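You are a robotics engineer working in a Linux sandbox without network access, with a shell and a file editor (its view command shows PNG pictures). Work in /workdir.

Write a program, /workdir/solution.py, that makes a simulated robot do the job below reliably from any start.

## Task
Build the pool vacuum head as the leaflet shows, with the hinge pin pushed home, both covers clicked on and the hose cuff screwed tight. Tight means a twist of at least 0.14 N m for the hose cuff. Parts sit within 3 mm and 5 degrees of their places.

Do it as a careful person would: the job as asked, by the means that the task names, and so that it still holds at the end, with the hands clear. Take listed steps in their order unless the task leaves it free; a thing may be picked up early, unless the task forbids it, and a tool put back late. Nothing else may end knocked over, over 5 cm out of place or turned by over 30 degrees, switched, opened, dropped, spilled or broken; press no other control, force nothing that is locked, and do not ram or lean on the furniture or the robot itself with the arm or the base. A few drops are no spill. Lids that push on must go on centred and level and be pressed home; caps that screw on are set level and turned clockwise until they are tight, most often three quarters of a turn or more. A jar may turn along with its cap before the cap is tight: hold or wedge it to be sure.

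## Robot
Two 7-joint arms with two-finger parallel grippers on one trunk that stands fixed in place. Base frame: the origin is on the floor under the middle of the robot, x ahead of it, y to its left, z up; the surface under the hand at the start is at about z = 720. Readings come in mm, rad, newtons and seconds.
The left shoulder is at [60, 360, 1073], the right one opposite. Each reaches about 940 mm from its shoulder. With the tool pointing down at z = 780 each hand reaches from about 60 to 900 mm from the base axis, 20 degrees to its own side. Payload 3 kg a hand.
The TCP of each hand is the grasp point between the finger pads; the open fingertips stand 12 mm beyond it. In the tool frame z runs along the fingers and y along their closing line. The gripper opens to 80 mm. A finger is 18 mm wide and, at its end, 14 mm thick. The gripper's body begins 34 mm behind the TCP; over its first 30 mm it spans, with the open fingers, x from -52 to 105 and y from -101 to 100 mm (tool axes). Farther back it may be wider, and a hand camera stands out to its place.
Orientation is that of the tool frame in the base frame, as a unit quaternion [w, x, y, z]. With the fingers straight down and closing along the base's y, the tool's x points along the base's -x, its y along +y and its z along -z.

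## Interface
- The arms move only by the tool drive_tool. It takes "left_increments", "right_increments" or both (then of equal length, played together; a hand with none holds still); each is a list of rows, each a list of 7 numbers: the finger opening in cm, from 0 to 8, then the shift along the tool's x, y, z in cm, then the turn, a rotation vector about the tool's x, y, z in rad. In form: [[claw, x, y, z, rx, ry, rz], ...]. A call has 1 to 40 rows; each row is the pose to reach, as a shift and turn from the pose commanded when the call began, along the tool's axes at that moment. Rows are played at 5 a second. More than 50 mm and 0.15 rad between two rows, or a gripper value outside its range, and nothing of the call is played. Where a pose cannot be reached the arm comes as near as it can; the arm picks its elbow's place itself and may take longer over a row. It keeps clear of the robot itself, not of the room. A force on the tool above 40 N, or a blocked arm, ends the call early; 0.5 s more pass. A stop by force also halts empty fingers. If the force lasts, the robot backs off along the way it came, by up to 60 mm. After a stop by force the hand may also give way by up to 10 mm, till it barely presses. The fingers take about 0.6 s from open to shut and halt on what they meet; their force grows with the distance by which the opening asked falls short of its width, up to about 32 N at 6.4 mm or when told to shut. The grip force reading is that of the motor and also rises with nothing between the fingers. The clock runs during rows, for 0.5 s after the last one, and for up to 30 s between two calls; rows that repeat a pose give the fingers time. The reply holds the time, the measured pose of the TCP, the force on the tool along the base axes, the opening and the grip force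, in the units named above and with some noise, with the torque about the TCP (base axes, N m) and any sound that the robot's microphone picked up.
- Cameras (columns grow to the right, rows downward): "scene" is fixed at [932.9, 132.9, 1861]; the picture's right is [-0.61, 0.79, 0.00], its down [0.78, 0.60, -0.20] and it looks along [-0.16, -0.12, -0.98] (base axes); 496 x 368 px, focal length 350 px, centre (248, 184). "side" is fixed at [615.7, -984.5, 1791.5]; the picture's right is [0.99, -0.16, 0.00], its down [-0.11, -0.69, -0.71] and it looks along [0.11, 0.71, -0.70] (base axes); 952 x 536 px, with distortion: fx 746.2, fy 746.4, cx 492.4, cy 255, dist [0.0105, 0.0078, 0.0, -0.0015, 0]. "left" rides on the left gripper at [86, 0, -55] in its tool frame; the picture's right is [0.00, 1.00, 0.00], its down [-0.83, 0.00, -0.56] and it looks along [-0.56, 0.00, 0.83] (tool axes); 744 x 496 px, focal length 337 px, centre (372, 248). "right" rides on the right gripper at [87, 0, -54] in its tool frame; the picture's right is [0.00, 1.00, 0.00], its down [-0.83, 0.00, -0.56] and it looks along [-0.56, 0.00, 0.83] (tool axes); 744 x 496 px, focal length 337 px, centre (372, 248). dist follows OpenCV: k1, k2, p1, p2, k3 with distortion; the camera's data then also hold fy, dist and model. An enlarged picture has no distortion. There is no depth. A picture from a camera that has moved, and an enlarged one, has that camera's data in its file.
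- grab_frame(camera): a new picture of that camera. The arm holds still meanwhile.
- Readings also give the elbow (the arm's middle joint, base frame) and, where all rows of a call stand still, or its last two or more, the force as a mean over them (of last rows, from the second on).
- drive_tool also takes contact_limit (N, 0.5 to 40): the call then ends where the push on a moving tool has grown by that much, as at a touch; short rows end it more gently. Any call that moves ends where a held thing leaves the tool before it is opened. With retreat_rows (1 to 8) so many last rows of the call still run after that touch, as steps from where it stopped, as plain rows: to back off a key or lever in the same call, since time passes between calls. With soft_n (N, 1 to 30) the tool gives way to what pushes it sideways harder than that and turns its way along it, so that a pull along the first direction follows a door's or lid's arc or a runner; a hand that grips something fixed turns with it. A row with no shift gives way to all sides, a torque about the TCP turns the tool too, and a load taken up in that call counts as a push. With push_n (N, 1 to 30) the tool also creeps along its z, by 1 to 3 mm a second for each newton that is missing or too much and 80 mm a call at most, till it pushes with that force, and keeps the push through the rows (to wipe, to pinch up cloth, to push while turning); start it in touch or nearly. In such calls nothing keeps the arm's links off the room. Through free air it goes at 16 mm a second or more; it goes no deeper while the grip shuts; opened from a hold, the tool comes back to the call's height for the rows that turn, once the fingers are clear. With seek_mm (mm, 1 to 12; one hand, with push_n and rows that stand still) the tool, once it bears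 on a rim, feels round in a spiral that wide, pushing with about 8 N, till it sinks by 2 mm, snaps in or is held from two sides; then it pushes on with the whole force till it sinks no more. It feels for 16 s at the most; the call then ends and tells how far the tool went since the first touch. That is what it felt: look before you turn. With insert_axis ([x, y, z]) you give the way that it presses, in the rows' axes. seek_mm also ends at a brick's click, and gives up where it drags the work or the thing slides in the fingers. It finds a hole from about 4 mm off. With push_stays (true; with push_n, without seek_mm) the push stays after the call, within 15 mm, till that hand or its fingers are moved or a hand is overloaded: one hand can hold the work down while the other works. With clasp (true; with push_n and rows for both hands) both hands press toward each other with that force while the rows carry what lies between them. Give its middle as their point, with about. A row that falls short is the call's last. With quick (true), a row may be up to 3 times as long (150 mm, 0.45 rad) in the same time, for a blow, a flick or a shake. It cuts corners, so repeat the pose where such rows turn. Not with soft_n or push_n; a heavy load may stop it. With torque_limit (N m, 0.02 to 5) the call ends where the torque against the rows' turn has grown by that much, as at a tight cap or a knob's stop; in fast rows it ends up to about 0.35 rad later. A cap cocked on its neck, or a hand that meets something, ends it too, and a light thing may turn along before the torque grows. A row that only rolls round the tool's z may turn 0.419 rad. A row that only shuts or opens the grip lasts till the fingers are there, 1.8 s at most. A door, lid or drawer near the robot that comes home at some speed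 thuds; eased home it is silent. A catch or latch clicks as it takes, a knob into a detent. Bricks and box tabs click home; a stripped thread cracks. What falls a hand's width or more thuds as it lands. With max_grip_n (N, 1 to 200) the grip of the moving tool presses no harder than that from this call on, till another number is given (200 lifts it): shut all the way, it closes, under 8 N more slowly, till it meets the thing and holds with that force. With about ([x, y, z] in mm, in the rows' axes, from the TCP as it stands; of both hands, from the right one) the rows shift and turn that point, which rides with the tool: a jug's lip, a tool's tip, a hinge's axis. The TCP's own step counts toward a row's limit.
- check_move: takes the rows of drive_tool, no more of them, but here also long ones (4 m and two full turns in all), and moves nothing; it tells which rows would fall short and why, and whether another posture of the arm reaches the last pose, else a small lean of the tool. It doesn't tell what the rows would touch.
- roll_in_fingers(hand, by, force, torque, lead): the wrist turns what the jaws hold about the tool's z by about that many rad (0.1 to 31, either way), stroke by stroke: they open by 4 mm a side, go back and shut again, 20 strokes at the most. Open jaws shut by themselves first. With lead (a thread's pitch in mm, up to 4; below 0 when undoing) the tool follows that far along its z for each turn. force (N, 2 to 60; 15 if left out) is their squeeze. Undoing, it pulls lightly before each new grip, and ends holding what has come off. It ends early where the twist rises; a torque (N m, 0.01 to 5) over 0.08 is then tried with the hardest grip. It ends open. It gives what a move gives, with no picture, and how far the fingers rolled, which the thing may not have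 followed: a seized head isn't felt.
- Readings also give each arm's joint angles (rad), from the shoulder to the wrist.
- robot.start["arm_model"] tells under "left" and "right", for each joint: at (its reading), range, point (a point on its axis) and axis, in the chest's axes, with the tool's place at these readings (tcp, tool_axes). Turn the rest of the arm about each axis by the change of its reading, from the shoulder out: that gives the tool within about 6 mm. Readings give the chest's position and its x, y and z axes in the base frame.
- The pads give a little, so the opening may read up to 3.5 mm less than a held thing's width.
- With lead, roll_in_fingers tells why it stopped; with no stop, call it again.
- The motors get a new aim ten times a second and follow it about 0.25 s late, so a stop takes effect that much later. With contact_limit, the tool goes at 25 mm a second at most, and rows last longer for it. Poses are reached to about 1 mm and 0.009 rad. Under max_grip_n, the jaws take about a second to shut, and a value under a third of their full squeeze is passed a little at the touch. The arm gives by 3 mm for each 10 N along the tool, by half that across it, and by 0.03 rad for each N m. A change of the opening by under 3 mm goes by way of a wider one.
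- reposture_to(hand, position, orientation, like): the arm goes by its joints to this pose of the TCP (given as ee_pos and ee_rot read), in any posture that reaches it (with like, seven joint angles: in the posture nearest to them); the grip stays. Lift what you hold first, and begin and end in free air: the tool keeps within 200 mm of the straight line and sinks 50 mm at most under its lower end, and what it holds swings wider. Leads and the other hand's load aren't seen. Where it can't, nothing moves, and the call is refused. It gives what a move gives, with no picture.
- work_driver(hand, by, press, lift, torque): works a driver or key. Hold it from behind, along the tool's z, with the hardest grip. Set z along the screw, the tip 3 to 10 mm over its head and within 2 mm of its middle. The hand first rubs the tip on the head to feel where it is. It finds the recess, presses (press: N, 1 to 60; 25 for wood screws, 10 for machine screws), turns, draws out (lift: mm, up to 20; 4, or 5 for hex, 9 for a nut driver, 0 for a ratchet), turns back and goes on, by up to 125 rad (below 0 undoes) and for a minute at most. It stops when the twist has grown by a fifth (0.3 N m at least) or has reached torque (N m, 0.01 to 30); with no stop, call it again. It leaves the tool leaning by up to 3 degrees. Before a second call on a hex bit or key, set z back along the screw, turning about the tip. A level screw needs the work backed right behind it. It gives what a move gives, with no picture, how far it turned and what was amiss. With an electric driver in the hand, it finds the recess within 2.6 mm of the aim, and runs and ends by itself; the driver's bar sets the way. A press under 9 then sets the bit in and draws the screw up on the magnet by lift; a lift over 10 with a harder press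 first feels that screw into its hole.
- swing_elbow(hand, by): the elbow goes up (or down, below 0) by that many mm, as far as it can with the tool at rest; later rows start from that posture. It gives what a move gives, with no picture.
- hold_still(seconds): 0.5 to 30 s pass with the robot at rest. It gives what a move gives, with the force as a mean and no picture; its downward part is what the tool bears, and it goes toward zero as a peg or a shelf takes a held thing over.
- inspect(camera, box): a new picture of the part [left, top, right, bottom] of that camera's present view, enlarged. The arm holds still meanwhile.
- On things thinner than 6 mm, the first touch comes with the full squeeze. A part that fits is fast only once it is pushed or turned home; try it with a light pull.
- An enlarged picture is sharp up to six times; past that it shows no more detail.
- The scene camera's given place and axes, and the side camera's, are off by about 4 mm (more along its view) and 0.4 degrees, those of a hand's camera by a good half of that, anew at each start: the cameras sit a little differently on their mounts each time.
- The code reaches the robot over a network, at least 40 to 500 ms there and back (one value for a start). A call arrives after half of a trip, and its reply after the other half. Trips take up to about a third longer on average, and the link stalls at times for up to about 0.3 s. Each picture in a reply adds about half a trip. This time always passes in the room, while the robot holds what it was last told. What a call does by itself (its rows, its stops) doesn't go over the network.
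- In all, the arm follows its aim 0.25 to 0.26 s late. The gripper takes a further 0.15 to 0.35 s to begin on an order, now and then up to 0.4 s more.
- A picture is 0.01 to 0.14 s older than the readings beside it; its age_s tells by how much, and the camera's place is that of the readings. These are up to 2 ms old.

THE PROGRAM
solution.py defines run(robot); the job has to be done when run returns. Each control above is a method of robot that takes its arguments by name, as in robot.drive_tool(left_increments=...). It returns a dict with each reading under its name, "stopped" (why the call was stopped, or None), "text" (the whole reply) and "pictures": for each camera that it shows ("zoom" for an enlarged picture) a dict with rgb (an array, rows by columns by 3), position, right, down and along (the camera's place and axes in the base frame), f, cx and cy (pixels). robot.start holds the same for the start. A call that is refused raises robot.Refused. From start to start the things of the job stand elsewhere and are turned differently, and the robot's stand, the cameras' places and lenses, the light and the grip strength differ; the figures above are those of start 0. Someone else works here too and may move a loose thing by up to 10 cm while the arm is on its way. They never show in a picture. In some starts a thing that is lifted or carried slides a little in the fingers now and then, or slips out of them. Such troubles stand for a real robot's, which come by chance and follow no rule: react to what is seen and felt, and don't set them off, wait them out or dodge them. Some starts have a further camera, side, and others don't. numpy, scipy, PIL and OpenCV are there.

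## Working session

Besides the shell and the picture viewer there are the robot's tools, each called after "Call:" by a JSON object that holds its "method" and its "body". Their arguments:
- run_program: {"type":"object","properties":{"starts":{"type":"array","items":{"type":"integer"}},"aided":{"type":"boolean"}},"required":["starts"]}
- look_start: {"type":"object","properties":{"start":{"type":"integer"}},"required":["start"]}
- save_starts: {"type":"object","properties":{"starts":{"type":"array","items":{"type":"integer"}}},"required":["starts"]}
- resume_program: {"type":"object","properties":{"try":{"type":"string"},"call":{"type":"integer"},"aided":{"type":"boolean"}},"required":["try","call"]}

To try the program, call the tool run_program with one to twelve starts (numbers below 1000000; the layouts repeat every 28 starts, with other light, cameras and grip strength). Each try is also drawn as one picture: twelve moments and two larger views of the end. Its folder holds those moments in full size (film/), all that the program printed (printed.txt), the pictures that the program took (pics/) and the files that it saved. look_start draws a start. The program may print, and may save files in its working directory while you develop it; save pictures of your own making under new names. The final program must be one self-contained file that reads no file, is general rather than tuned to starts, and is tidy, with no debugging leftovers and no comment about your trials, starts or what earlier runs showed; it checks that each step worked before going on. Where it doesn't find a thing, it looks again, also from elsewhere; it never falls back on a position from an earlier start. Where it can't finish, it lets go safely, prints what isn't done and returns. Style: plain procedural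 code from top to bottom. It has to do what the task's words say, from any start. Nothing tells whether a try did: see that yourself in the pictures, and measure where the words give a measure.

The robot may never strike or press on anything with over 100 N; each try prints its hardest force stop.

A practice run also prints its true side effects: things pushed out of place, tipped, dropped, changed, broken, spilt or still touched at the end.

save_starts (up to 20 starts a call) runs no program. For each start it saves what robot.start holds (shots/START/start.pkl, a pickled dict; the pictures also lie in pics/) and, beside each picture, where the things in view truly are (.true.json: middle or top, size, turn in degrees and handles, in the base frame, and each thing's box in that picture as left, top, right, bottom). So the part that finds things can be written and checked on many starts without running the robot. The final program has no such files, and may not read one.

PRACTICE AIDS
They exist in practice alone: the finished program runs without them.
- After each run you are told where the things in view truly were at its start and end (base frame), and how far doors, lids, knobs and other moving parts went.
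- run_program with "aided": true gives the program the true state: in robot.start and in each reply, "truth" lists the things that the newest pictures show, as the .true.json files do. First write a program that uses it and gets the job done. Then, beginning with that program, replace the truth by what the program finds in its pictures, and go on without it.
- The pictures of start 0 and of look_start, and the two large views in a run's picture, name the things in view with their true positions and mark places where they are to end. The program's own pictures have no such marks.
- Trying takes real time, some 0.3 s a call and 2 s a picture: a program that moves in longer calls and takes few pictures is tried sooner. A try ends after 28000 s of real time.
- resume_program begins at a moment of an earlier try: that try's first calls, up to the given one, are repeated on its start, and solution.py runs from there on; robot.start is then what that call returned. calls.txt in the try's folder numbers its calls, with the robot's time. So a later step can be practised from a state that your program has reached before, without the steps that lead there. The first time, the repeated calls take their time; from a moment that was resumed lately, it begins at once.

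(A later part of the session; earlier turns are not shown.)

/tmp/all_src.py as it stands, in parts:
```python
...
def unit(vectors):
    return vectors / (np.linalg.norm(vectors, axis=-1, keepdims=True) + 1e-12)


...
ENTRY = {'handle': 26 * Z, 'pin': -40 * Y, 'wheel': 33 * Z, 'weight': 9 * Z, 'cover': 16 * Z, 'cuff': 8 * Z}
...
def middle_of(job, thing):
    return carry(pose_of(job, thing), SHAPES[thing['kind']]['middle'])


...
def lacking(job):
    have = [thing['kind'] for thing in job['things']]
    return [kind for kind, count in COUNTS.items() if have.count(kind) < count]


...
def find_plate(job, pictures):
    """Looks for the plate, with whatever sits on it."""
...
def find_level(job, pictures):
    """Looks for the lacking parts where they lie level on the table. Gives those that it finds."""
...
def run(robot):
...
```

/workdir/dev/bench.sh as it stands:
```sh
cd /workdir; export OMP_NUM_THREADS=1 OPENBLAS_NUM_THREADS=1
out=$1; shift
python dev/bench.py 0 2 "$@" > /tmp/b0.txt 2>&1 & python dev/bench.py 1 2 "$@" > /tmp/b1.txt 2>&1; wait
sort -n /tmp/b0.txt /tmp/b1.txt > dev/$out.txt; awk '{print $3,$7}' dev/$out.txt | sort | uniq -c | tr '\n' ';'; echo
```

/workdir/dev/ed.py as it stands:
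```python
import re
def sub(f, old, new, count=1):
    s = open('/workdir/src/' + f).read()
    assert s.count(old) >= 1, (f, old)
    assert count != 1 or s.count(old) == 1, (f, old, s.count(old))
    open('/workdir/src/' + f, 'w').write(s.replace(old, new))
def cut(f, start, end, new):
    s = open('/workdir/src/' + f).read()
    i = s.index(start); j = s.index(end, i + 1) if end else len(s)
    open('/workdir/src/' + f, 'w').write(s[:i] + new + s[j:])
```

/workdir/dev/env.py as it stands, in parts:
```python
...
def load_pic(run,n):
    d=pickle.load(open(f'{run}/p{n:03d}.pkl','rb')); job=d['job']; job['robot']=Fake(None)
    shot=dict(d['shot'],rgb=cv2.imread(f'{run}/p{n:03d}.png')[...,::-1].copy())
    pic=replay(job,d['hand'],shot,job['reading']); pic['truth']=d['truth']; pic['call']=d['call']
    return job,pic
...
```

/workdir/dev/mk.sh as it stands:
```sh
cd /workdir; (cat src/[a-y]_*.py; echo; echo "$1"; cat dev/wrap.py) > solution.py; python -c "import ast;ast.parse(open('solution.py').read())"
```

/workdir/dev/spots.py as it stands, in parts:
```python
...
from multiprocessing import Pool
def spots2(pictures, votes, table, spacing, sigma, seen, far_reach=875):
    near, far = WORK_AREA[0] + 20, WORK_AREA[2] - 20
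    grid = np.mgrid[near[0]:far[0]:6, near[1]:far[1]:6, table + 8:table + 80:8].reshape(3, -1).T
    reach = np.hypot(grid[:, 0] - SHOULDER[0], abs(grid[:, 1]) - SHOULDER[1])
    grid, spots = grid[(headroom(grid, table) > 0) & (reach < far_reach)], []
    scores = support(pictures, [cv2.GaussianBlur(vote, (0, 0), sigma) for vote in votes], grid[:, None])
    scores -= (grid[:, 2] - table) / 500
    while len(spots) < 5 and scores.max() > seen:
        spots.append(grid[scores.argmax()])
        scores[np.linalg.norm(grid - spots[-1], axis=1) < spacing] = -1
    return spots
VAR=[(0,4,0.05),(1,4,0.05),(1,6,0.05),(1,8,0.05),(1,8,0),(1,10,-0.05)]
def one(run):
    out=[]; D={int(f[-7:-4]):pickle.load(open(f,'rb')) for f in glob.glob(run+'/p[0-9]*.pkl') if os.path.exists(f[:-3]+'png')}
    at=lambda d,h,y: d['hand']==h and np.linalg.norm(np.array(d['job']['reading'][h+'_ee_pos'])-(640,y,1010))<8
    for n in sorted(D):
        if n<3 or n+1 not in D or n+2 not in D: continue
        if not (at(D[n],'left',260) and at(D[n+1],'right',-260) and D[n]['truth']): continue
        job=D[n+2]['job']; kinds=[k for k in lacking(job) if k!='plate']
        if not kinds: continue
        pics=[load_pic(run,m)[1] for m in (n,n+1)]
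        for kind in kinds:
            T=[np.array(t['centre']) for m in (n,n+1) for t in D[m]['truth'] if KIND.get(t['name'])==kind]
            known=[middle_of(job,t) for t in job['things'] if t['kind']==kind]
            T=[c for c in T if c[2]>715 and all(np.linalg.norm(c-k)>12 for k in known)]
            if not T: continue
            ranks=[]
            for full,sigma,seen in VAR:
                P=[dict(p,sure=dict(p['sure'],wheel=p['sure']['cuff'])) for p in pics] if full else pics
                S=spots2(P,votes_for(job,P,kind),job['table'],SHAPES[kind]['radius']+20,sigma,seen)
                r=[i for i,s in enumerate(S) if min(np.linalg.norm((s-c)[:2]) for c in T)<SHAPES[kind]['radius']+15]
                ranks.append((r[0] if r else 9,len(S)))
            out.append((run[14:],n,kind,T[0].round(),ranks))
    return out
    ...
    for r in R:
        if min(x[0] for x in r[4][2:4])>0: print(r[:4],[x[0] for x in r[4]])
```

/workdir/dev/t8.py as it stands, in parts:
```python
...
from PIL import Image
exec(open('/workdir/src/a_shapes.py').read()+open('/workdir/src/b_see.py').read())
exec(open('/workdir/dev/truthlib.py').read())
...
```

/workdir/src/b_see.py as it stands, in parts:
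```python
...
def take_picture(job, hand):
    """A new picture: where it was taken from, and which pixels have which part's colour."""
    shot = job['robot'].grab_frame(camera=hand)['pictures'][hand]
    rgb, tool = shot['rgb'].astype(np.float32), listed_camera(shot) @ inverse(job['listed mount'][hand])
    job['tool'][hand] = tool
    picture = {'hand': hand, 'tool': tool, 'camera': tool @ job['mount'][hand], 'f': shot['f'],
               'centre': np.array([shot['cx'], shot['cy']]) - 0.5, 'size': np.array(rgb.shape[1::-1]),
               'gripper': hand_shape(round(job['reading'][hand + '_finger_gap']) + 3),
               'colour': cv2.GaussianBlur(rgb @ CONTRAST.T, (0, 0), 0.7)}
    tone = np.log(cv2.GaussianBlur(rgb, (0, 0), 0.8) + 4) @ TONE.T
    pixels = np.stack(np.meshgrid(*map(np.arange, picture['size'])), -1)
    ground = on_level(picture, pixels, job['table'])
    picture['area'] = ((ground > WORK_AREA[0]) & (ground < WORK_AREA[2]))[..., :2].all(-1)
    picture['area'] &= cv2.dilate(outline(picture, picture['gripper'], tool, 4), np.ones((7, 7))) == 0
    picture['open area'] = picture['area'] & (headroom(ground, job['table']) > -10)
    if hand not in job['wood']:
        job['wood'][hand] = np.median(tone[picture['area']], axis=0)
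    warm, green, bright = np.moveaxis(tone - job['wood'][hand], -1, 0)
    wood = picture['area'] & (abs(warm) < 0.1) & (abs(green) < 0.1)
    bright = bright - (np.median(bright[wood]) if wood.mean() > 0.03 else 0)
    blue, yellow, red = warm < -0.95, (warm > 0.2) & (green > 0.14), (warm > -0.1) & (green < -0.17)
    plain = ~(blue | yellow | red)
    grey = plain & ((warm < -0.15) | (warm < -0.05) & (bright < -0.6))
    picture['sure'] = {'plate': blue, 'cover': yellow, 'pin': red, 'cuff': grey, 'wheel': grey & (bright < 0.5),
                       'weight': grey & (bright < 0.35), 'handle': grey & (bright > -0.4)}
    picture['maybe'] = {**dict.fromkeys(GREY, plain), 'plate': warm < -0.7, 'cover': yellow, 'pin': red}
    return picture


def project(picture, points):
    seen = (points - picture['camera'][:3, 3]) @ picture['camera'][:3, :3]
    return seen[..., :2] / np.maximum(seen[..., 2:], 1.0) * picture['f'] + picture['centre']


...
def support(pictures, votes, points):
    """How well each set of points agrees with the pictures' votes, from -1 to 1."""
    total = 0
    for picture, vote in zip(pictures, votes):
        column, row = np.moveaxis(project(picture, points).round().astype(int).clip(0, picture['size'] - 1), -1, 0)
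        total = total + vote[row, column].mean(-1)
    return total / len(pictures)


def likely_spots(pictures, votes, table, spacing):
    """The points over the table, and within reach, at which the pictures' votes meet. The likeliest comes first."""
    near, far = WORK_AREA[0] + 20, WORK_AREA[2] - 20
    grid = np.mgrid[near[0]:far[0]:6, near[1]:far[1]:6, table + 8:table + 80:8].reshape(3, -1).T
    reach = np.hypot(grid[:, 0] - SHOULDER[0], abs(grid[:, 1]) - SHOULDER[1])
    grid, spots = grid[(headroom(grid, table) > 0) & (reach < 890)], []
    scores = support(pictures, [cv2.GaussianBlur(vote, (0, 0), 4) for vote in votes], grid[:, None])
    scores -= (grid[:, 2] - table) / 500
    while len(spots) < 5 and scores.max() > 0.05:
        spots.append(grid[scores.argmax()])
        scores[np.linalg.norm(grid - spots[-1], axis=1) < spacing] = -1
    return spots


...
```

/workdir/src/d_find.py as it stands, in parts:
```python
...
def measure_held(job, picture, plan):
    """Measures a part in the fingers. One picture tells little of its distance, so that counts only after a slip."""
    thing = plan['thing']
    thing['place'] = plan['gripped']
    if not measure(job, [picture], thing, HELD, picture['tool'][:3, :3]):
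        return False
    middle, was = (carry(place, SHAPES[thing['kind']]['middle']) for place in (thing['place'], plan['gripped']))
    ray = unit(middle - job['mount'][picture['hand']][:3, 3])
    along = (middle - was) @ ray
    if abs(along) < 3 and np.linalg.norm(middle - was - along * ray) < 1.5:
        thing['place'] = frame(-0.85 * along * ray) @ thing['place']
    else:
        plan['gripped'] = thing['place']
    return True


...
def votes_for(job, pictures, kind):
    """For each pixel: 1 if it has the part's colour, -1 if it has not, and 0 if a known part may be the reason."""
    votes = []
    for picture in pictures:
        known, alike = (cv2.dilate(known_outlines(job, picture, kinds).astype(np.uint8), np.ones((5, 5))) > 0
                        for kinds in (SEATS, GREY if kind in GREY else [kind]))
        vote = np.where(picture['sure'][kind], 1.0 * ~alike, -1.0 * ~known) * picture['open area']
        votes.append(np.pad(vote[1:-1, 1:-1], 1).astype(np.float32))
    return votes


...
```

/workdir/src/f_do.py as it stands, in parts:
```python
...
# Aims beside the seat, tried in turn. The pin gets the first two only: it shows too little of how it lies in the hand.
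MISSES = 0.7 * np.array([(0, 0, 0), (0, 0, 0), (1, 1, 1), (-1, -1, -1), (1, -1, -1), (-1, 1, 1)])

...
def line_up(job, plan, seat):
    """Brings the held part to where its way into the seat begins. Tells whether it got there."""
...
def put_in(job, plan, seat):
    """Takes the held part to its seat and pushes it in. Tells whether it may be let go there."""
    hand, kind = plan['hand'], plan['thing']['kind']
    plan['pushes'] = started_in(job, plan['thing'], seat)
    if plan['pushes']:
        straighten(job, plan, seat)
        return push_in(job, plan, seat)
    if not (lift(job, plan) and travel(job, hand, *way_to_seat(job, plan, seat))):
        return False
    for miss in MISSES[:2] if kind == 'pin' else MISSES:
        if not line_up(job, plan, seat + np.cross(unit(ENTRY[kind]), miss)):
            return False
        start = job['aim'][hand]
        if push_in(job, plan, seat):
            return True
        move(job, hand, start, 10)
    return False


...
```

```bash
cd /workdir; cat > /tmp/ed2.py <<'EOF'
exec(open('/workdir/dev/ed.py').read())
sub('b_see.py', """        column, row = np.moveaxis(project(picture, points).round().astype(int).clip(0, picture['size'] - 1), -1, 0)
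        total = total + vote[row, column].mean(-1)
""", """        pixels = project(picture, points).round().astype(int)
        inside = pixels.clip(0, picture['size'] - 1)
        total = total + np.mean(vote[inside[..., 1], inside[..., 0]] * (pixels == inside).all(-1), -1)
""")
sub('d_find.py', """        vote = np.where(picture['sure'][kind], 1.0 * ~alike, -1.0 * ~known) * picture['open area']
        votes.append(np.pad(vote[1:-1, 1:-1], 1).astype(np.float32))
""", """        votes.append(np.float32(np.where(picture['sure'][kind], 1.0 * ~alike, -1.0 * ~known) * picture['open area']))
""")
sub('d_find.py', "    if abs(along) < 3 and np.linalg.norm(middle - was - along * ray) < 1.5:", "    if np.linalg.norm(middle - was - along * ray) < 1.5:")
sub('f_do.py', "MISSES = 0.7 * np.array([(0, 0, 0), (0, 0, 0), (1, 1, 1), (-1, -1, -1), (1, -1, -1), (-1, 1, 1)])", "MISSES = 1.4 * np.array([0 * X, 0 * X, Y, -Y, X, -X])")
sub('f_do.py', "        if not line_up(job, plan, seat + np.cross(unit(ENTRY[kind]), miss)):", "        if not line_up(job, plan, seat + miss):")
s=open('/workdir/dev/spots.py').read()
s=s.replace("def spots2(pictures, votes, table, spacing, sigma, seen, far_reach=875):","def spots2(pictures, votes, table, spacing, sigma, seen, norm, far_reach=875):")
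s=s.replace("    scores -= (grid","    if norm: scores = scores * len(pictures) / (len(pictures) * support(pictures, [cv2.GaussianBlur(abs(vote), (0, 0), sigma) for vote in votes], grid[:, None]) + norm)\n    scores -= (grid")
s=s.replace("VAR=[(0,4,0.05),(1,4,0.05),(1,6,0.05),(1,8,0.05),(1,8,0),(1,10,-0.05)]","VAR=[(0,4,0.05,0),(1,4,0.05,0),(1,6,0.05,0),(1,6,0.05,1),(1,8,0.05,0),(1,8,0.05,1),(1,10,0.05,1)]")
s=s.replace("for full,sigma,seen in VAR","for full,sigma,seen,norm in VAR").replace("+20,sigma,seen)","+20,sigma,seen,norm)")
s=s.replace("if min(x[0] for x in r[4][2:4])>0","if max(x[0] for x in r[4][2:6])>4")
open('/workdir/dev/spots.py','w').write(s)
EOF
python /tmp/ed2.py; python dev/spots.py 030 033 035 2>&1 | sed 's/array//' | tail -62
```

```text
   (0, 4, 0.05, 0) ranks [3 0 0 0 0 0] spots 2.3
   (1, 4, 0.05, 0) ranks [3 0 0 0 0 0] spots 2.3
   (1, 6, 0.05, 0) ranks [3 0 0 0 0 0] spots 2.7
   (1, 6, 0.05, 1) ranks [3 0 0 0 0 0] spots 3.0
   (1, 8, 0.05, 0) ranks [3 0 0 0 0 0] spots 2.3
   (1, 8, 0.05, 1) ranks [3 0 0 0 0 0] spots 3.0
   (1, 10, 0.05, 1) ranks [3 0 0 0 0 0] spots 2.3
cuff 7
   (0, 4, 0.05, 0) ranks [1 5 1 0 0 0] spots 5.0
   (1, 4, 0.05, 0) ranks [1 5 1 0 0 0] spots 5.0
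   (1, 6, 0.05, 0) ranks [6 1 0 0 0 0] spots 5.0
   (1, 6, 0.05, 1) ranks [6 1 0 0 0 0] spots 5.0
   (1, 8, 0.05, 0) ranks [6 1 0 0 0 0] spots 4.6
   (1, 8, 0.05, 1) ranks [6 1 0 0 0 0] spots 4.6
   (1, 10, 0.05, 1) ranks [6 0 0 0 1 0] spots 4.0
handle 7
   (0, 4, 0.05, 0) ranks [4 3 0 0 0 0] spots 5.0
   (1, 4, 0.05, 0) ranks [4 3 0 0 0 0] spots 5.0
   (1, 6, 0.05, 0) ranks [7 0 0 0 0 0] spots 4.6
   (1, 6, 0.05, 1) ranks [7 0 0 0 0 0] spots 4.9
   (1, 8, 0.05, 0) ranks [7 0 0 0 0 0] spots 3.3
   (1, 8, 0.05, 1) ranks [7 0 0 0 0 0] spots 3.9
   (1, 10, 0.05, 1) ranks [7 0 0 0 0 0] spots 2.9
pin 2
   (0, 4, 0.05, 0) ranks [2 0 0 0 0 0] spots 2.5
   (1, 4, 0.05, 0) ranks [2 0 0 0 0 0] spots 2.5
   (1, 6, 0.05, 0) ranks [2 0 0 0 0 0] spots 2.5
   (1, 6, 0.05, 1) ranks [2 0 0 0 0 0] spots 2.5
   (1, 8, 0.05, 0) ranks [2 0 0 0 0 0] spots 2.5
   (1, 8, 0.05, 1) ranks [2 0 0 0 0 0] spots 2.5
   (1, 10, 0.05, 1) ranks [2 0 0 0 0 0] spots 1.5
weight 6
   (0, 4, 0.05, 0) ranks [3 2 0 0 1 0] spots 5.0
   (1, 4, 0.05, 0) ranks [3 2 0 0 1 0] spots 5.0
   (1, 6, 0.05, 0) ranks [3 0 2 1 0 0] spots 5.0
   (1, 6, 0.05, 1) ranks [2 3 1 0 0 0] spots 5.0
   (1, 8, 0.05, 0) ranks [2 3 0 1 0 0] spots 5.0
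   (1, 8, 0.05, 1) ranks [2 2 1 1 0 0] spots 5.0
   (1, 10, 0.05, 1) ranks [2 1 2 1 0 0] spots 4.5
wheel 160
   (0, 4, 0.05, 0) ranks [68 49 20  5  4 14] spots 5.0
   (1, 4, 0.05, 0) ranks [55 56 25  6  4 14] spots 5.0
   (1, 6, 0.05, 0) ranks [125  13   3   1   4  14] spots 5.0
   (1, 6, 0.05, 1) ranks [135   6   4   1   0  14] spots 5.0
   (1, 8, 0.05, 0) ranks [134   6   2   0   3  15] spots 4.5
   (1, 8, 0.05, 1) ranks [133   7   2   2   1  15] spots 4.5
   (1, 10, 0.05, 1) ranks [126  12   2   3   0  17] spots 3.6
('030_start2', 19, 'wheel', ([ 823., -274.,  748.])) [9, 9, 9, 9, 9, 9, 3]
('033_start1', 172, 'wheel', ([970.,  71., 742.])) [9, 9, 9, 9, 9, 9, 9]
('033_start1', 177, 'wheel', ([970.,  71., 742.])) [9, 9, 9, 9, 9, 9, 9]
('033_start1', 182, 'wheel', ([970.,  71., 742.])) [9, 9, 9, 9, 9, 9, 9]
('033_start1', 187, 'wheel', ([970.,  71., 742.])) [9, 9, 9, 9, 9, 9, 9]
('033_start2', 256, 'wheel', ([940.,  40., 742.])) [9, 9, 9, 9, 9, 9, 9]
('033_start2', 261, 'wheel', ([940.,  40., 742.])) [9, 9, 9, 9, 9, 9, 9]
('033_start2', 266, 'wheel', ([940.,  40., 742.])) [9, 9, 9, 9, 9, 9, 9]
('033_start2', 271, 'wheel', ([940.,  40., 742.])) [9, 9, 9, 9, 9, 9, 9]
('033_start2', 276, 'wheel', ([940.,  40., 742.])) [9, 9, 9, 9, 9, 9, 9]
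('033_start2', 281, 'wheel', ([940.,  40., 742.])) [9, 9, 9, 9, 9, 9, 9]
('033_start7', 483, 'wheel', ([ 792., -522.,  742.])) [9, 9, 9, 9, 9, 9, 9]
('033_start7', 518, 'wheel', ([ 792., -522.,  742.])) [9, 9, 9, 9, 9, 9, 9]
('033_start7', 551, 'wheel', ([ 792., -522.,  742.])) [9, 9, 9, 9, 9, 9, 9]
('035_start17', 105, 'wheel', ([ 713., -254.,  793.])) [4, 4, 4, 3, 9, 9, 9]
```

```bash
cd /workdir; cat > /tmp/ed3.py <<'EOF'
exec(open('/workdir/dev/ed.py').read())
sub('b_see.py', "(reach < 890)", "(reach < 875)")
sub('b_see.py', "[cv2.GaussianBlur(vote, (0, 0), 4) for vote in votes]", "[cv2.GaussianBlur(vote, (0, 0), 7) for vote in votes]")
EOF
python /tmp/ed3.py; cat > dev/first.py <<'EOF'
exec(open('/workdir/dev/env.py').read())
from multiprocessing import Pool
def one(run):
    out=[]
    for full in (0,1):
        (job,p1),(job2,p2)=load_pic(run,1),load_pic(run,2); job=job2; pics=[p1,p2]
        if full:
            for p in pics: p['sure']['wheel']=p['sure']['cuff']
        t=time.time(); find_plate(job,pics); find_level(job,pics)
        out.append((lacking(job),round(time.time()-t),np.array(sorted([middle_of(job,t).round().tolist() for t in job['things'] if t['kind']=='wheel'],key=lambda m:m[1]))))
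    same=out[0][2].shape==out[1][2].shape and abs(out[0][2]-out[1][2]).max()<4
    return run[14:],out[0][:2],out[1][:2],same
if __name__=='__main__':
    runs=sorted(sum([glob.glob('/workdir/runs/%s*'%a) for a in sys.argv[1:]],[]))
    with Pool(2) as p: R=p.map(one,runs,1)
    print(len(R),'time',np.mean([r[1][1] for r in R]),np.mean([r[2][1] for r in R]))
    for r in R:
        if r[1][0] or r[2][0] or not r[3]: print(r)
EOF
export OMP_NUM_THREADS=1 OPENBLAS_NUM_THREADS=1; time python dev/first.py 031 032 036 037; sed -n 1,30p dev/bench.py | cut -c1-200; ls -t dev/*.txt | head -3
```

```text
Still running in the background as job /tmp/bash_jobs.1000/9e98c30757d0 (pid 7661).
```

```bash
cd /workdir; cat /tmp/bash_jobs.1000/9e98c30757d0/stdout /tmp/bash_jobs.1000/9e98c30757d0/stderr
```

```text
48 time 17.25 17.229166666666668
('037_start2039', ([], 17), ([], 17), np.False_)
# bench.py PART PARTS [all|kind|ids]: replays find_tumbled cases
exec(open('/workdir/dev/env.py').read())
cv2.setNumThreads(1)
cases=pickle.load(open('/workdir/dev/cases.pkl','rb'))
part,parts=int(sys.argv[1]),int(sys.argv[2])
ids=[i for i,c in enumerate(cases) if c['ok']=='False' or not c['near'] or i%5==0]
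if sys.argv[3:]:
    a=sys.argv[3]
    ids=range(len(cases)) if a=='all' else [i for i in ids if cases[i]['kind']==a] if a in SHAPES else [i for i,c in enumerate(cases) if c['kind']==a[3:]] if a[:3]=='all' else list(map(int,sys.argv[3:
_fe=fit_edges; tries=[]
def fit_edges(*a,**k):
    r=_fe(*a,**k); tries.append(r); return r
for i in list(ids)[part::parts]:
    c=cases[i]; loaded=[load_pic(c['run'],n) for n in c['ns']]; job=loaded[0][0]; job.setdefault('rest',[]); pics=[p for _,p in loaded]
    look_round=lambda *a: pics
    votes=votes_for(job,pics,c['kind'])
    n=len(job['things']); t0=time.time(); tries.clear(); find_tumbled(job,c['kind'],c['spot']); dt=time.time()-t0
    ok=len(job['things'])>n; e=sh=None
    if ok:
        pose=pose_of(job,job['things'][-1]); sh=max(s for p,s in tries if np.allclose(p,pose)); rank=[np.allclose(p,pose) for p,s in tries].index(True)
        tr=[t['centre'] for t in pics[-1]['truth'] or [] if c['truth'] and t['name']==c['truth']['name']]+([c['truth']['centre']] if c['truth'] else [])
        e=min([np.linalg.norm(middle_of(job,job['things'][-1])-t) for t in tr],default=999); back=support(pics,votes,carry(pose,SHAPES[c['kind']]['skin'][:300]))
    verdict='GOOD' if ok and e<3.5 else 'WRONG' if ok else 'miss' if c['near'] else 'none'
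    print(i,c['run'][14:],c['kind'],c['ns'][0],'was',c['ok'],verdict,'err %.1f share %.2f back %.2f rank %d/%d'%(e,sh,back,rank,len(tries)) if ok else 'best %.2f'%max([s for _,s in tries],default=0),'
dev/b6.txt
dev/bench5.txt
dev/tp1.txt

real	13m57.933s
user	27m22.410s
sys	0m12.641s
```

```bash
cd /workdir; awk '{print $3,$7}' dev/b6.txt | sort | uniq -c | tr '\n' ';'; wc -l dev/b6.txt; python - <<'EOF'
exec(open('/workdir/dev/ed.py').read())
sub('b_see.py', """    picture['sure'] = {'plate': blue, 'cover': yellow, 'pin': red, 'cuff': grey, 'wheel': grey & (bright < 0.5),
""", """    picture['sure'] = {'plate': blue, 'cover': yellow, 'pin': red, 'cuff': grey, 'wheel': grey,
""")
EOF
ids=$(awk '$3=="wheel"{print $1}' dev/b6.txt | tr '\n' ' '); echo $ids | wc -w; time sh dev/bench.sh b7 $ids
```

```text
      3 wheel GOOD;      2 wheel none;5 dev/b6.txt
5
      3 wheel GOOD;      2 wheel none;
real	0m12.584s
user	0m16.701s
sys	0m0.381s
```

```bash
cd /workdir; wc -l dev/bench5.txt; awk '{print $3,$7}' dev/bench5.txt | sort | uniq -c | tr '\n' ';'; ids=$(awk '$3=="wheel"{print $1}' dev/bench5.txt | tr '\n' ' '); echo; time sh dev/bench.sh b7 $ids; join <(awk '$3=="wheel"{print $1,$7}' dev/bench5.txt | sort) <(awk '{print $1,$7,$8,$9,$10,$11,$12,$13}' dev/b7.txt | sort) | awk '$2!=$3'
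```

```text
211 dev/bench5.txt
     16 cover GOOD;      1 cover none;     23 cuff GOOD;      5 cuff miss;      7 cuff none;     18 handle GOOD;      1 handle WRONG;     14 pin GOOD;      1 pin WRONG;     12 weight GOOD;      3 weight WRONG;      6 weight miss;      2 weight none;     75 wheel GOOD;     12 wheel WRONG;     15 wheel none;
     75 wheel GOOD;     10 wheel WRONG;     17 wheel none;
145 WRONG none best 0.61 pics 1 2s
168 WRONG GOOD err 1.5 share 0.88 back 1.00
172 WRONG GOOD err 3.1 share 0.93 back 0.99
176 WRONG none best 0.57 pics 1 1s
212 GOOD WRONG err 3.6 share 0.85 back 0.97
282 GOOD WRONG err 5.4 share 0.76 back 0.95
real	2m25.034s
user	4m25.419s
sys	0m1.199s
```

```bash
cd /workdir; cat dev/exp_drop2.py; cat dev/drops.py | head -20
```

```text
# ---- experiment: the real flow, with parts let go at uniformly random points of the carry
def _note(*a):
    print(*a, file=open('drops.txt', 'a'), flush=True); _log('NOTE', *a)
_ws = way_to_seat; _tv = travel; _count = {}
def way_to_seat(job, plan, seat):
    key = plan['thing']['kind'], seat
    if _count.get(key, 0) < _EACH.get(key[0], 0): _count[key] = _count.get(key, 0) + 1; _S['dropping'] = plan
    return _ws(job, plan, seat)
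def travel(job, hand, *stops):
    plan = _S.pop('dropping', None)
    if not plan: return _tv(job, hand, *stops)
    path = way_over(job, hand, [job['aim'][hand], *stops]); k = _rng.integers(len(path)); first = max(0, k - 15); path += path[-1:] * 5
    if first: drive(job, hand, path[:first])
    lead = glide(job, hand, job['aim'][hand], path[first], 48); rows = rows_for(job, hand, lead + path[first + 1:k + 6])
    for r in rows[hand + '_increments'][max(0, k - first + len(lead) - 2):]: r[0] = min(8, plan['width'] / 10 + 2)
    job['reading'] = job['robot'].drive_tool(**rows); job['gap'][hand] = min(80, plan['width'] + 20)
    job['aim'][hand] = job['tool'][hand] = tool_pose(job['reading'], hand)
    move(job, hand, raised(job['aim'][hand], 40)); set_fingers(job, hand, 0)
    kind = plan['thing']['kind']; known = [middle_of(job, t) for t in job['things'] if t['kind'] == kind and t is not plan['thing']]
    new = [np.array(t['centre']) for t in job['robot'].grab_frame(camera='scene').get('truth', []) if _KIND.get(t['name']) == kind]; _S['n'] += 0
    _note('drop', kind, 't%.0f' % job['reading']['time_s'], '%d/%d' % (k, len(path) - 5), path[k][:3, 3].round(), [p for p in new if all(np.linalg.norm(p - q) > 12 for q in known)])
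    return False
_as = assemble
def assemble(job, last):
    _as(job, _LAST if _LAST in ('pin', 'wheel') else last)
    if _LAST in ('pin', 'wheel', 'weight'): _note('seated all', 't%.0f' % job['reading']['time_s']); raise Unfinished('experiment over')
import glob,re,sys
for f in sorted(glob.glob('/workdir/runs/0*/log.txt')):
    L=open(f).read().split('\n')
    for i,l in enumerate(L):
        if 'left the tool' in l and 'INJECT' not in ''.join(L[max(0,i-3):i]):
            j=max(k for k in range(i) if L[k].strip().startswith('plan ')) if any(x.strip().startswith('plan ') for x in L[:i]) else None
            if j is None: continue
            kind=L[j].split()[1]; start=re.search(r'\[(.*?)\]',L[j]).group(1).split()
            cs=[x for x in L[j:i+1] if re.match(r' *c\d+ t',x)]
            g=[k for k,x in enumerate(cs) if float(re.search(r'gap ([-\d.]+)',x).group(1))<float(re.search(r'gap ([-\d.]+)',cs[0]).group(1))-4]
            pos=lambda x:[round(float(v)) for v in re.search(r'\[(.*?)\]',x).group(1).split(',')]
            tt=lambda x:int(re.search(r' t(\d+)',x).group(1))
            g0=cs[g[0]] if g else cs[0]
            d=[a-b for a,b in zip(pos(l),pos(g0))]
            end=next((x for x in L[i:] if '< find_tumbled True' in x or '< survey' in x),'')
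            m=re.search(r'\] [\d./*]+ \[(.*?)\]',end)
            e=[round(float(v)) for v in m.group(1).split()[:3]] if m and 'tumbled' in end else end.strip()[:40]
            print(f[14:-8],kind,[round(float(v)) for v in start],'calls after grip',len(cs)-1-g[0] if g else None,'dt',tt(l)-tt(g0),'moved',d,'end',e)
```

```bash
cd /workdir; sh dev/mk.sh "_EACH={'handle':1,'pin':1,'wheel':1,'weight':1,'cover':1,'cuff':1}; _LAST='cuff'"; cat dev/exp_drop2.py >> solution.py; python -c "import ast;ast.parse(open('solution.py').read())"
```

```text
(no output)
```

Call:
{"method": "run_program", "body": {"starts": [4,8,12,16,19,22,24,26], "aided": true}}

```text
start 4: the program ran to its end; ended at 386 s after 124 calls; force stops 0; side effects: none; picture: runs/038_start4/film.png
truly, at the start (base frame, mm): vacuum head plate middle [738.0, 51.0, 749.0], turned -86.0 degrees; pole handle middle [680.0, -199.0, 733.0], turned -82.0 degrees; hinge pin middle [630.0, -290.0, 730.0], turned -58.0 degrees; vacuum head wheel middle [829.0, -201.0, 748.0], turned -82.0 degrees; ballast weight middle [650.0, 482.0, 728.0], turned -74.0 degrees; vacuum head wheel middle [838.0, -260.0, 748.0], turned -82.0 degrees; ballast weight middle [643.0, 396.0, 728.0], turned -115.0 degrees; vacuum head wheel middle [844.0, -320.0, 748.0], turned -82.0 degrees; ballast weight middle [648.0, 313.0, 728.0], turned -77.0 degrees; vacuum head wheel middle [855.0, -379.0, 748.0], turned -82.0 degrees; ballast weight middle [681.0, 243.0, 728.0], turned -102.0 degrees; wheel cover middle [871.0, 454.0, 730.0], turned -110.0 degrees; wheel cover middle [829.0, 290.0, 730.0], turned -90.0 degrees; hose cuff middle [707.0, -320.0, 748.0], turned -111.0 degrees
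truly, at the end (base frame, mm): vacuum head plate middle [660.0, -10.0, 749.0], turned -90.0 degrees; pole handle middle [669.0, -299.0, 734.0], turned -89.0 degrees; hinge pin middle [670.0, -348.0, 730.0], turned 146.0 degrees; vacuum head wheel middle [829.0, -201.0, 748.0], turned -82.0 degrees; ballast weight middle [650.0, 482.0, 728.0], turned -74.0 degrees; vacuum head wheel middle [838.0, -260.0, 748.0], turned -82.0 degrees; ballast weight middle [643.0, 396.0, 728.0], turned -115.0 degrees; vacuum head wheel middle [844.0, -320.0, 748.0], turned -82.0 degrees; ballast weight middle [648.0, 313.0, 728.0], turned -77.0 degrees; vacuum head wheel middle [855.0, -379.0, 748.0], turned -82.0 degrees; ballast weight middle [681.0, 243.0, 728.0], turned -102.0 degrees; wheel cover middle [871.0, 454.0, 730.0], turned -110.0 degrees; wheel cover middle [829.0, 290.0, 730.0], turned -90.0 degrees; hose cuff middle [706.0, -336.0, 748.0], turned -121.0 degrees; slotted lateral middle [761.0, -552.0, 734.0], turned -87.0 degrees; slotted lateral middle [751.0, -618.0, 734.0], turned -92.0 degrees
Not done: the handle does not go into its seat. Left to do: fit a handle, fit a pin, fit a wheel, fit a wheel, fit a wheel, fit a wheel, fit a weight, fit a weight, fit a weight, fit a weight, fit a cover, fit a cover, fit a cuff, tighten the cuff.
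pictures 49 calls 124 real 580 failed fits 66 {'drops': 0, 'surveys': 12, 'inspects': 0, 'installs': 12, 'aside': 11, 'pushes': 0, 'giveup': 1, 'short': 0, 'repost': 0, 'tumbled': 2}

start 8: the program ran to its end; ended at 1386 s after 513 calls; force stops 0; side effects: none; picture: runs/038_start8/film.png
truly, at the start (base frame, mm): vacuum head plate middle [768.0, 62.0, 749.0], turned -97.0 degrees; pole handle middle [668.0, -167.0, 733.0], turned -108.0 degrees; hinge pin middle [613.0, -274.0, 730.0], turned -69.0 degrees; vacuum head wheel middle [835.0, -205.0, 748.0], turned -92.0 degrees; ballast weight middle [663.0, 480.0, 728.0], turned -119.0 degrees; vacuum head wheel middle [833.0, -265.0, 748.0], turned -92.0 degrees; ballast weight middle [621.0, 414.0, 728.0], turned -113.0 degrees; vacuum head wheel middle [828.0, -324.0, 748.0], turned -92.0 degrees; ballast weight middle [624.0, 339.0, 728.0], turned -91.0 degrees; vacuum head wheel middle [828.0, -385.0, 748.0], turned -92.0 degrees; ballast weight middle [603.0, 199.0, 728.0], turned -100.0 degrees; wheel cover middle [838.0, 461.0, 730.0], turned -98.0 degrees; wheel cover middle [785.0, 309.0, 730.0], turned -102.0 degrees; hose cuff middle [719.0, -256.0, 748.0], turned -111.0 degrees; wheel rest middle [831.0, -295.0, 725.0], turned -92.0 degrees
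truly, at the end (base frame, mm): vacuum head plate middle [660.0, -10.0, 749.0], turned -89.0 degrees; pole handle middle [719.0, -8.0, 766.0], turned -89.0 degrees; hinge pin middle [660.0, -23.0, 766.0], turned -88.0 degrees; vacuum head wheel middle [835.0, -205.0, 748.0], turned -92.0 degrees; ballast weight middle [663.0, 480.0, 728.0], turned -119.0 degrees; vacuum head wheel middle [833.0, -265.0, 748.0], turned -92.0 degrees; ballast weight middle [621.0, 414.0, 728.0], turned -113.0 degrees; vacuum head wheel middle [828.0, -324.0, 748.0], turned -92.0 degrees; ballast weight middle [624.0, 339.0, 728.0], turned -91.0 degrees; vacuum head wheel middle [946.0, 127.0, 738.0], turned 50.0 degrees; ballast weight middle [603.0, 199.0, 728.0], turned -100.0 degrees; wheel cover middle [838.0, 461.0, 730.0], turned -98.0 degrees; wheel cover middle [785.0, 309.0, 730.0], turned -102.0 degrees; hose cuff middle [719.0, -256.0, 748.0], turned -111.0 degrees; slotted lateral middle [761.0, -552.0, 734.0], turned -87.0 degrees; slotted lateral middle [751.0, -618.0, 734.0], turned -92.0 degrees
Not done: cannot find the wheel. Left to do: fit a wheel, fit a wheel, fit a wheel, fit a wheel, fit a weight, fit a weight, fit a weight, fit a weight, fit a cover, fit a cover, fit a cuff, tighten the cuff.
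pictures 195 calls 513 real 1534 failed fits 66 {'drops': 0, 'surveys': 14, 'inspects': 13, 'installs': 13, 'aside': 7, 'pushes': 2, 'giveup': 3, 'short': 2, 'repost': 10, 'tumbled': 20}

start 12: the program ran to its end; ended at 2520 s after 936 calls; force stops 0; side effects: none; picture: runs/038_start12/film.png
truly, at the start (base frame, mm): vacuum head plate middle [749.0, 60.0, 749.0], turned -88.0 degrees; pole handle middle [652.0, -154.0, 733.0], turned -88.0 degrees; hinge pin middle [658.0, -306.0, 730.0], turned -67.0 degrees; vacuum head wheel middle [841.0, -212.0, 748.0], turned -71.0 degrees; ballast weight middle [682.0, 470.0, 728.0], turned -92.0 degrees; vacuum head wheel middle [861.0, -268.0, 748.0], turned -71.0 degrees; ballast weight middle [647.0, 402.0, 728.0], turned -120.0 degrees; vacuum head wheel middle [879.0, -326.0, 748.0], turned -71.0 degrees; ballast weight middle [634.0, 312.0, 728.0], turned -81.0 degrees; vacuum head wheel middle [901.0, -381.0, 748.0], turned -71.0 degrees; ballast weight middle [643.0, 260.0, 728.0], turned -102.0 degrees; wheel cover middle [828.0, 450.0, 730.0], turned -96.0 degrees; wheel cover middle [846.0, 311.0, 730.0], turned -95.0 degrees; hose cuff middle [712.0, -214.0, 748.0], turned -74.0 degrees; wheel rest middle [870.0, -297.0, 725.0], turned -71.0 degrees; slotted lateral middle [761.0, -552.0, 734.0], turned -87.0 degrees
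truly, at the end (base frame, mm): vacuum head plate middle [664.0, -4.0, 749.0], turned -86.0 degrees; pole handle middle [722.0, 0.0, 766.0], turned -86.0 degrees; hinge pin middle [665.0, -19.0, 765.0], turned -86.0 degrees; vacuum head wheel middle [712.0, 100.0, 743.0], turned -86.0 degrees; ballast weight middle [659.0, 65.0, 742.0], turned -86.0 degrees; vacuum head wheel middle [726.0, -100.0, 743.0], turned -86.0 degrees; ballast weight middle [669.0, -73.0, 742.0], turned -86.0 degrees; vacuum head wheel middle [616.0, -107.0, 743.0], turned -86.0 degrees; ballast weight middle [655.0, 126.0, 742.0], turned -87.0 degrees; vacuum head wheel middle [602.0, 93.0, 743.0], turned -86.0 degrees; ballast weight middle [673.0, -135.0, 742.0], turned -86.0 degrees; wheel cover middle [670.0, -104.0, 763.0], turned -86.0 degrees; wheel cover middle [657.0, 95.0, 763.0], turned -87.0 degrees; hose cuff middle [612.0, -8.0, 778.0], turned 119.0 degrees; slotted lateral middle [761.0, -552.0, 734.0], turned -87.0 degrees; slotted lateral middle [751.0, -618.0, 734.0], turned -92.0 degrees
pictures 287 calls 936 real 2539 failed fits 25 {'drops': 0, 'surveys': 14, 'inspects': 14, 'installs': 37, 'aside': 12, 'pushes': 11, 'giveup': 13, 'short': 2, 'repost': 9, 'tumbled': 20}

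start 16: the program ran to its end; ended at 1846 s after 883 calls; force stops 0; side effects: none; picture: runs/038_start16/film.png
truly, at the start (base frame, mm): vacuum head plate middle [756.0, 45.0, 749.0], turned -103.0 degrees; pole handle middle [689.0, -181.0, 733.0], turned -80.0 degrees; hinge pin middle [620.0, -282.0, 730.0], turned -99.0 degrees; vacuum head wheel middle [930.0, -188.0, 748.0], turned -115.0 degrees; ballast weight middle [669.0, 487.0, 728.0], turned -121.0 degrees; vacuum head wheel middle [904.0, -243.0, 748.0], turned -115.0 degrees; ballast weight middle [646.0, 373.0, 728.0], turned -124.0 degrees; vacuum head wheel middle [877.0, -296.0, 748.0], turned -115.0 degrees; ballast weight middle [621.0, 305.0, 728.0], turned -83.0 degrees; vacuum head wheel middle [853.0, -351.0, 748.0], turned -115.0 degrees; ballast weight middle [681.0, 259.0, 728.0], turned -105.0 degrees; wheel cover middle [835.0, 452.0, 730.0], turned -83.0 degrees; wheel cover middle [828.0, 298.0, 730.0], turned -82.0 degrees; hose cuff middle [765.0, -286.0, 748.0], turned -97.0 degrees; wheel rest middle [891.0, -269.0, 725.0], turned -115.0 degrees; slotted lateral middle [761.0, -552.0, 734.0], turned -87.0 degrees
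truly, at the end (base frame, mm): vacuum head plate middle [663.0, -13.0, 749.0], turned -90.0 degrees; pole handle middle [721.0, -13.0, 766.0], turned -89.0 degrees; hinge pin middle [662.0, -27.0, 766.0], turned -90.0 degrees; vacuum head wheel middle [607.0, -113.0, 743.0], turned 90.0 degrees; ballast weight middle [663.0, -83.0, 742.0], turned -90.0 degrees; vacuum head wheel middle [717.0, -113.0, 743.0], turned -90.0 degrees; ballast weight middle [662.0, 55.0, 742.0], turned -90.0 degrees; vacuum head wheel middle [609.0, 86.0, 743.0], turned 90.0 degrees; ballast weight middle [663.0, 118.0, 742.0], turned 90.0 degrees; vacuum head wheel middle [717.0, 87.0, 743.0], turned -90.0 degrees; ballast weight middle [663.0, -144.0, 742.0], turned 90.0 degrees; wheel cover middle [835.0, 452.0, 730.0], turned -83.0 degrees; wheel cover middle [680.0, -69.0, 783.0], turned -89.0 degrees; hose cuff middle [765.0, -286.0, 748.0], turned -97.0 degrees; slotted lateral middle [761.0, -552.0, 734.0], turned -87.0 degrees; slotted lateral middle [751.0, -618.0, 734.0], turned -92.0 degrees
Not done: cannot find the pin. Left to do: fit a pin, fit a cover, fit a cover, fit a cuff, tighten the cuff.
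pictures 290 calls 883 real 1980 failed fits 28 {'drops': 1, 'surveys': 17, 'inspects': 16, 'installs': 26, 'aside': 3, 'pushes': 18, 'giveup': 12, 'short': 1, 'repost': 18, 'tumbled': 15}

start 19: the program ran to its end; ended at 862 s after 343 calls; force stops 0; side effects: vac pin on the floor; picture: runs/038_start19/film.png
truly, at the start (base frame, mm): vacuum head plate middle [805.0, 60.0, 749.0], turned -83.0 degrees; pole handle middle [655.0, -194.0, 733.0], turned -100.0 degrees; hinge pin middle [589.0, -307.0, 730.0], turned -88.0 degrees; vacuum head wheel middle [869.0, -196.0, 748.0], turned -99.0 degrees; ballast weight middle [755.0, 497.0, 728.0], turned -95.0 degrees; vacuum head wheel middle [860.0, -255.0, 748.0], turned -99.0 degrees; ballast weight middle [667.0, 418.0, 728.0], turned -83.0 degrees; vacuum head wheel middle [849.0, -314.0, 748.0], turned -99.0 degrees; ballast weight middle [604.0, 310.0, 728.0], turned -79.0 degrees; vacuum head wheel middle [842.0, -374.0, 748.0], turned -99.0 degrees; ballast weight middle [605.0, 164.0, 728.0], turned -92.0 degrees; wheel cover middle [818.0, 402.0, 730.0], turned -92.0 degrees; wheel cover middle [833.0, 288.0, 730.0], turned -91.0 degrees; hose cuff middle [746.0, -295.0, 748.0], turned -67.0 degrees; wheel rest middle [854.0, -284.0, 725.0], turned -99.0 degrees
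truly, at the end (base frame, mm): vacuum head plate middle [659.0, -26.0, 749.0], turned -86.0 degrees; pole handle middle [717.0, -23.0, 766.0], turned 94.0 degrees; hinge pin middle [358.0, -39.0, 10.0], turned -146.0 degrees; vacuum head wheel middle [869.0, -196.0, 748.0], turned -99.0 degrees; ballast weight middle [755.0, 497.0, 728.0], turned -95.0 degrees; vacuum head wheel middle [860.0, -255.0, 748.0], turned -99.0 degrees; ballast weight middle [667.0, 418.0, 728.0], turned -83.0 degrees; vacuum head wheel middle [849.0, -314.0, 748.0], turned -99.0 degrees; ballast weight middle [604.0, 310.0, 728.0], turned -79.0 degrees; vacuum head wheel middle [842.0, -374.0, 748.0], turned -99.0 degrees; ballast weight middle [675.0, 249.0, 728.0], turned 178.0 degrees; wheel cover middle [818.0, 402.0, 730.0], turned -92.0 degrees; wheel cover middle [833.0, 288.0, 730.0], turned -91.0 degrees; hose cuff middle [746.0, -295.0, 748.0], turned -67.0 degrees; slotted lateral middle [761.0, -552.0, 734.0], turned -87.0 degrees; slotted lateral middle [751.0, -618.0, 734.0], turned -92.0 degrees
Not done: cannot find the pin. Left to do: fit a pin, fit a wheel, fit a wheel, fit a wheel, fit a wheel, fit a weight, fit a weight, fit a weight, fit a weight, fit a cover, fit a cover, fit a cuff, tighten the cuff.
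pictures 115 calls 343 real 854 failed fits 26 {'drops': 0, 'surveys': 7, 'inspects': 5, 'installs': 9, 'aside': 6, 'pushes': 1, 'giveup': 2, 'short': 2, 'repost': 6, 'tumbled': 5}

start 22: the program ran to its end; ended at 2344 s after 953 calls; force stops 0; side effects: none; picture: runs/038_start22/film.png
truly, at the start (base frame, mm): vacuum head plate middle [747.0, 50.0, 749.0], turned -66.0 degrees; pole handle middle [696.0, -196.0, 733.0], turned -76.0 degrees; hinge pin middle [609.0, -318.0, 730.0], turned -84.0 degrees; vacuum head wheel middle [826.0, -193.0, 748.0], turned -81.0 degrees; ballast weight middle [624.0, 451.0, 728.0], turned -64.0 degrees; vacuum head wheel middle [836.0, -252.0, 748.0], turned -81.0 degrees; ballast weight middle [604.0, 360.0, 728.0], turned -98.0 degrees; vacuum head wheel middle [843.0, -312.0, 748.0], turned -81.0 degrees; ballast weight middle [651.0, 319.0, 728.0], turned -93.0 degrees; vacuum head wheel middle [855.0, -371.0, 748.0], turned -81.0 degrees; ballast weight middle [646.0, 261.0, 728.0], turned -93.0 degrees; wheel cover middle [869.0, 449.0, 730.0], turned -78.0 degrees; wheel cover middle [862.0, 315.0, 730.0], turned -93.0 degrees; hose cuff middle [698.0, -287.0, 748.0], turned -116.0 degrees; wheel rest middle [840.0, -282.0, 725.0], turned -81.0 degrees
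truly, at the end (base frame, mm): vacuum head plate middle [646.0, -17.0, 749.0], turned -90.0 degrees; pole handle middle [705.0, -18.0, 766.0], turned 90.0 degrees; hinge pin middle [646.0, -33.0, 765.0], turned -92.0 degrees; vacuum head wheel middle [591.0, 82.0, 743.0], turned -90.0 degrees; ballast weight middle [646.0, 51.0, 742.0], turned -91.0 degrees; vacuum head wheel middle [590.0, -116.0, 743.0], turned -91.0 degrees; ballast weight middle [646.0, -87.0, 742.0], turned -90.0 degrees; vacuum head wheel middle [702.0, 82.0, 743.0], turned -90.0 degrees; ballast weight middle [647.0, 113.0, 742.0], turned -90.0 degrees; vacuum head wheel middle [701.0, -118.0, 743.0], turned -90.0 degrees; ballast weight middle [646.0, -148.0, 742.0], turned -90.0 degrees; wheel cover middle [647.0, 83.0, 763.0], turned -90.0 degrees; wheel cover middle [645.0, -117.0, 763.0], turned -90.0 degrees; hose cuff middle [594.0, -17.0, 778.0], turned -178.0 degrees; slotted lateral middle [761.0, -552.0, 734.0], turned -87.0 degrees; slotted lateral middle [751.0, -618.0, 734.0], turned -92.0 degrees
pictures 294 calls 953 real 2360 failed fits 29 {'drops': 0, 'surveys': 15, 'inspects': 15, 'installs': 35, 'aside': 7, 'pushes': 14, 'giveup': 13, 'short': 1, 'repost': 16, 'tumbled': 19}

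start 24: the program ran to its end; ended at 2097 s after 814 calls; force stops 0; side effects: none; picture: runs/038_start24/film.png
truly, at the start (base frame, mm): vacuum head plate middle [798.0, 46.0, 749.0], turned -83.0 degrees; pole handle middle [715.0, -174.0, 733.0], turned -99.0 degrees; hinge pin middle [594.0, -169.0, 730.0], turned -83.0 degrees; vacuum head wheel middle [841.0, -166.0, 748.0], turned -84.0 degrees; ballast weight middle [626.0, 435.0, 728.0], turned -62.0 degrees; vacuum head wheel middle [847.0, -226.0, 748.0], turned -84.0 degrees; ballast weight middle [630.0, 385.0, 728.0], turned -96.0 degrees; vacuum head wheel middle [852.0, -285.0, 748.0], turned -84.0 degrees; ballast weight middle [652.0, 322.0, 728.0], turned -94.0 degrees; vacuum head wheel middle [860.0, -345.0, 748.0], turned -84.0 degrees; ballast weight middle [633.0, 261.0, 728.0], turned -86.0 degrees; wheel cover middle [857.0, 403.0, 730.0], turned -92.0 degrees; wheel cover middle [827.0, 290.0, 730.0], turned -91.0 degrees; hose cuff middle [710.0, -297.0, 748.0], turned -116.0 degrees; slotted lateral middle [751.0, -618.0, 734.0], turned -92.0 degrees; slotted lateral middle [766.0, -691.0, 734.0], turned -89.0 degrees
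truly, at the end (base frame, mm): vacuum head plate middle [661.0, -18.0, 749.0], turned -90.0 degrees; pole handle middle [719.0, -19.0, 766.0], turned -90.0 degrees; hinge pin middle [661.0, -32.0, 766.0], turned -90.0 degrees; vacuum head wheel middle [715.0, -118.0, 743.0], turned -90.0 degrees; ballast weight middle [626.0, 208.0, 730.0], turned 61.0 degrees; vacuum head wheel middle [605.0, 81.0, 743.0], turned -90.0 degrees; ballast weight middle [654.0, 92.0, 746.0], turned -111.0 degrees; vacuum head wheel middle [716.0, 82.0, 743.0], turned -90.0 degrees; ballast weight middle [661.0, -149.0, 742.0], turned 90.0 degrees; vacuum head wheel middle [605.0, -118.0, 743.0], turned -90.0 degrees; ballast weight middle [659.0, 280.0, 728.0], turned 103.0 degrees; wheel cover middle [857.0, 403.0, 730.0], turned -92.0 degrees; wheel cover middle [827.0, 290.0, 730.0], turned -91.0 degrees; hose cuff middle [710.0, -297.0, 748.0], turned -116.0 degrees; slotted lateral middle [761.0, -552.0, 734.0], turned -87.0 degrees; slotted lateral middle [751.0, -618.0, 734.0], turned -92.0 degrees
Not done: the weight does not go into its seat. Left to do: fit a weight, fit a weight, fit a weight, fit a cover, fit a cover, fit a cuff, tighten the cuff.
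pictures 264 calls 814 real 2277 failed fits 35 {'drops': 2, 'surveys': 21, 'inspects': 20, 'installs': 35, 'aside': 16, 'pushes': 8, 'giveup': 11, 'short': 1, 'repost': 16, 'tumbled': 16}

start 26: the program ran to its end; ended at 2153 s after 955 calls; force stops 0; side effects: none; picture: runs/038_start26/film.png
truly, at the start (base frame, mm): vacuum head plate middle [794.0, 60.0, 749.0], turned -95.0 degrees; pole handle middle [686.0, -201.0, 733.0], turned -90.0 degrees; hinge pin middle [604.0, -269.0, 730.0], turned -87.0 degrees; vacuum head wheel middle [826.0, -175.0, 748.0], turned -97.0 degrees; ballast weight middle [610.0, 441.0, 728.0], turned -82.0 degrees; vacuum head wheel middle [819.0, -235.0, 748.0], turned -97.0 degrees; ballast weight middle [647.0, 394.0, 728.0], turned -82.0 degrees; vacuum head wheel middle [809.0, -294.0, 748.0], turned -97.0 degrees; ballast weight middle [643.0, 340.0, 728.0], turned -54.0 degrees; vacuum head wheel middle [804.0, -354.0, 748.0], turned -97.0 degrees; ballast weight middle [625.0, 168.0, 728.0], turned -80.0 degrees; wheel cover middle [812.0, 410.0, 730.0], turned -95.0 degrees; wheel cover middle [826.0, 289.0, 730.0], turned -86.0 degrees; hose cuff middle [711.0, -288.0, 748.0], turned -76.0 degrees; wheel rest middle [814.0, -264.0, 725.0], turned -97.0 degrees
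truly, at the end (base frame, mm): vacuum head plate middle [662.0, 27.0, 749.0], turned -85.0 degrees; pole handle middle [720.0, 32.0, 766.0], turned -85.0 degrees; hinge pin middle [663.0, 12.0, 766.0], turned -85.0 degrees; vacuum head wheel middle [708.0, 132.0, 743.0], turned -85.0 degrees; ballast weight middle [673.0, -104.0, 742.0], turned -84.0 degrees; vacuum head wheel middle [726.0, -68.0, 743.0], turned -85.0 degrees; ballast weight middle [656.0, 96.0, 742.0], turned -85.0 degrees; vacuum head wheel middle [616.0, -78.0, 743.0], turned -85.0 degrees; ballast weight middle [650.0, 158.0, 742.0], turned 95.0 degrees; vacuum head wheel middle [599.0, 122.0, 743.0], turned -85.0 degrees; ballast weight middle [668.0, -42.0, 742.0], turned 95.0 degrees; wheel cover middle [671.0, -73.0, 763.0], turned -85.0 degrees; wheel cover middle [653.0, 127.0, 763.0], turned -85.0 degrees; hose cuff middle [610.0, 22.0, 778.0], turned 171.0 degrees; slotted lateral middle [761.0, -552.0, 734.0], turned -87.0 degrees; slotted lateral middle [751.0, -618.0, 734.0], turned -92.0 degrees
pictures 301 calls 955 real 2356 failed fits 33 {'drops': 0, 'surveys': 16, 'inspects': 16, 'installs': 36, 'aside': 7, 'pushes': 13, 'giveup': 13, 'short': 2, 'repost': 6, 'tumbled': 20}
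```

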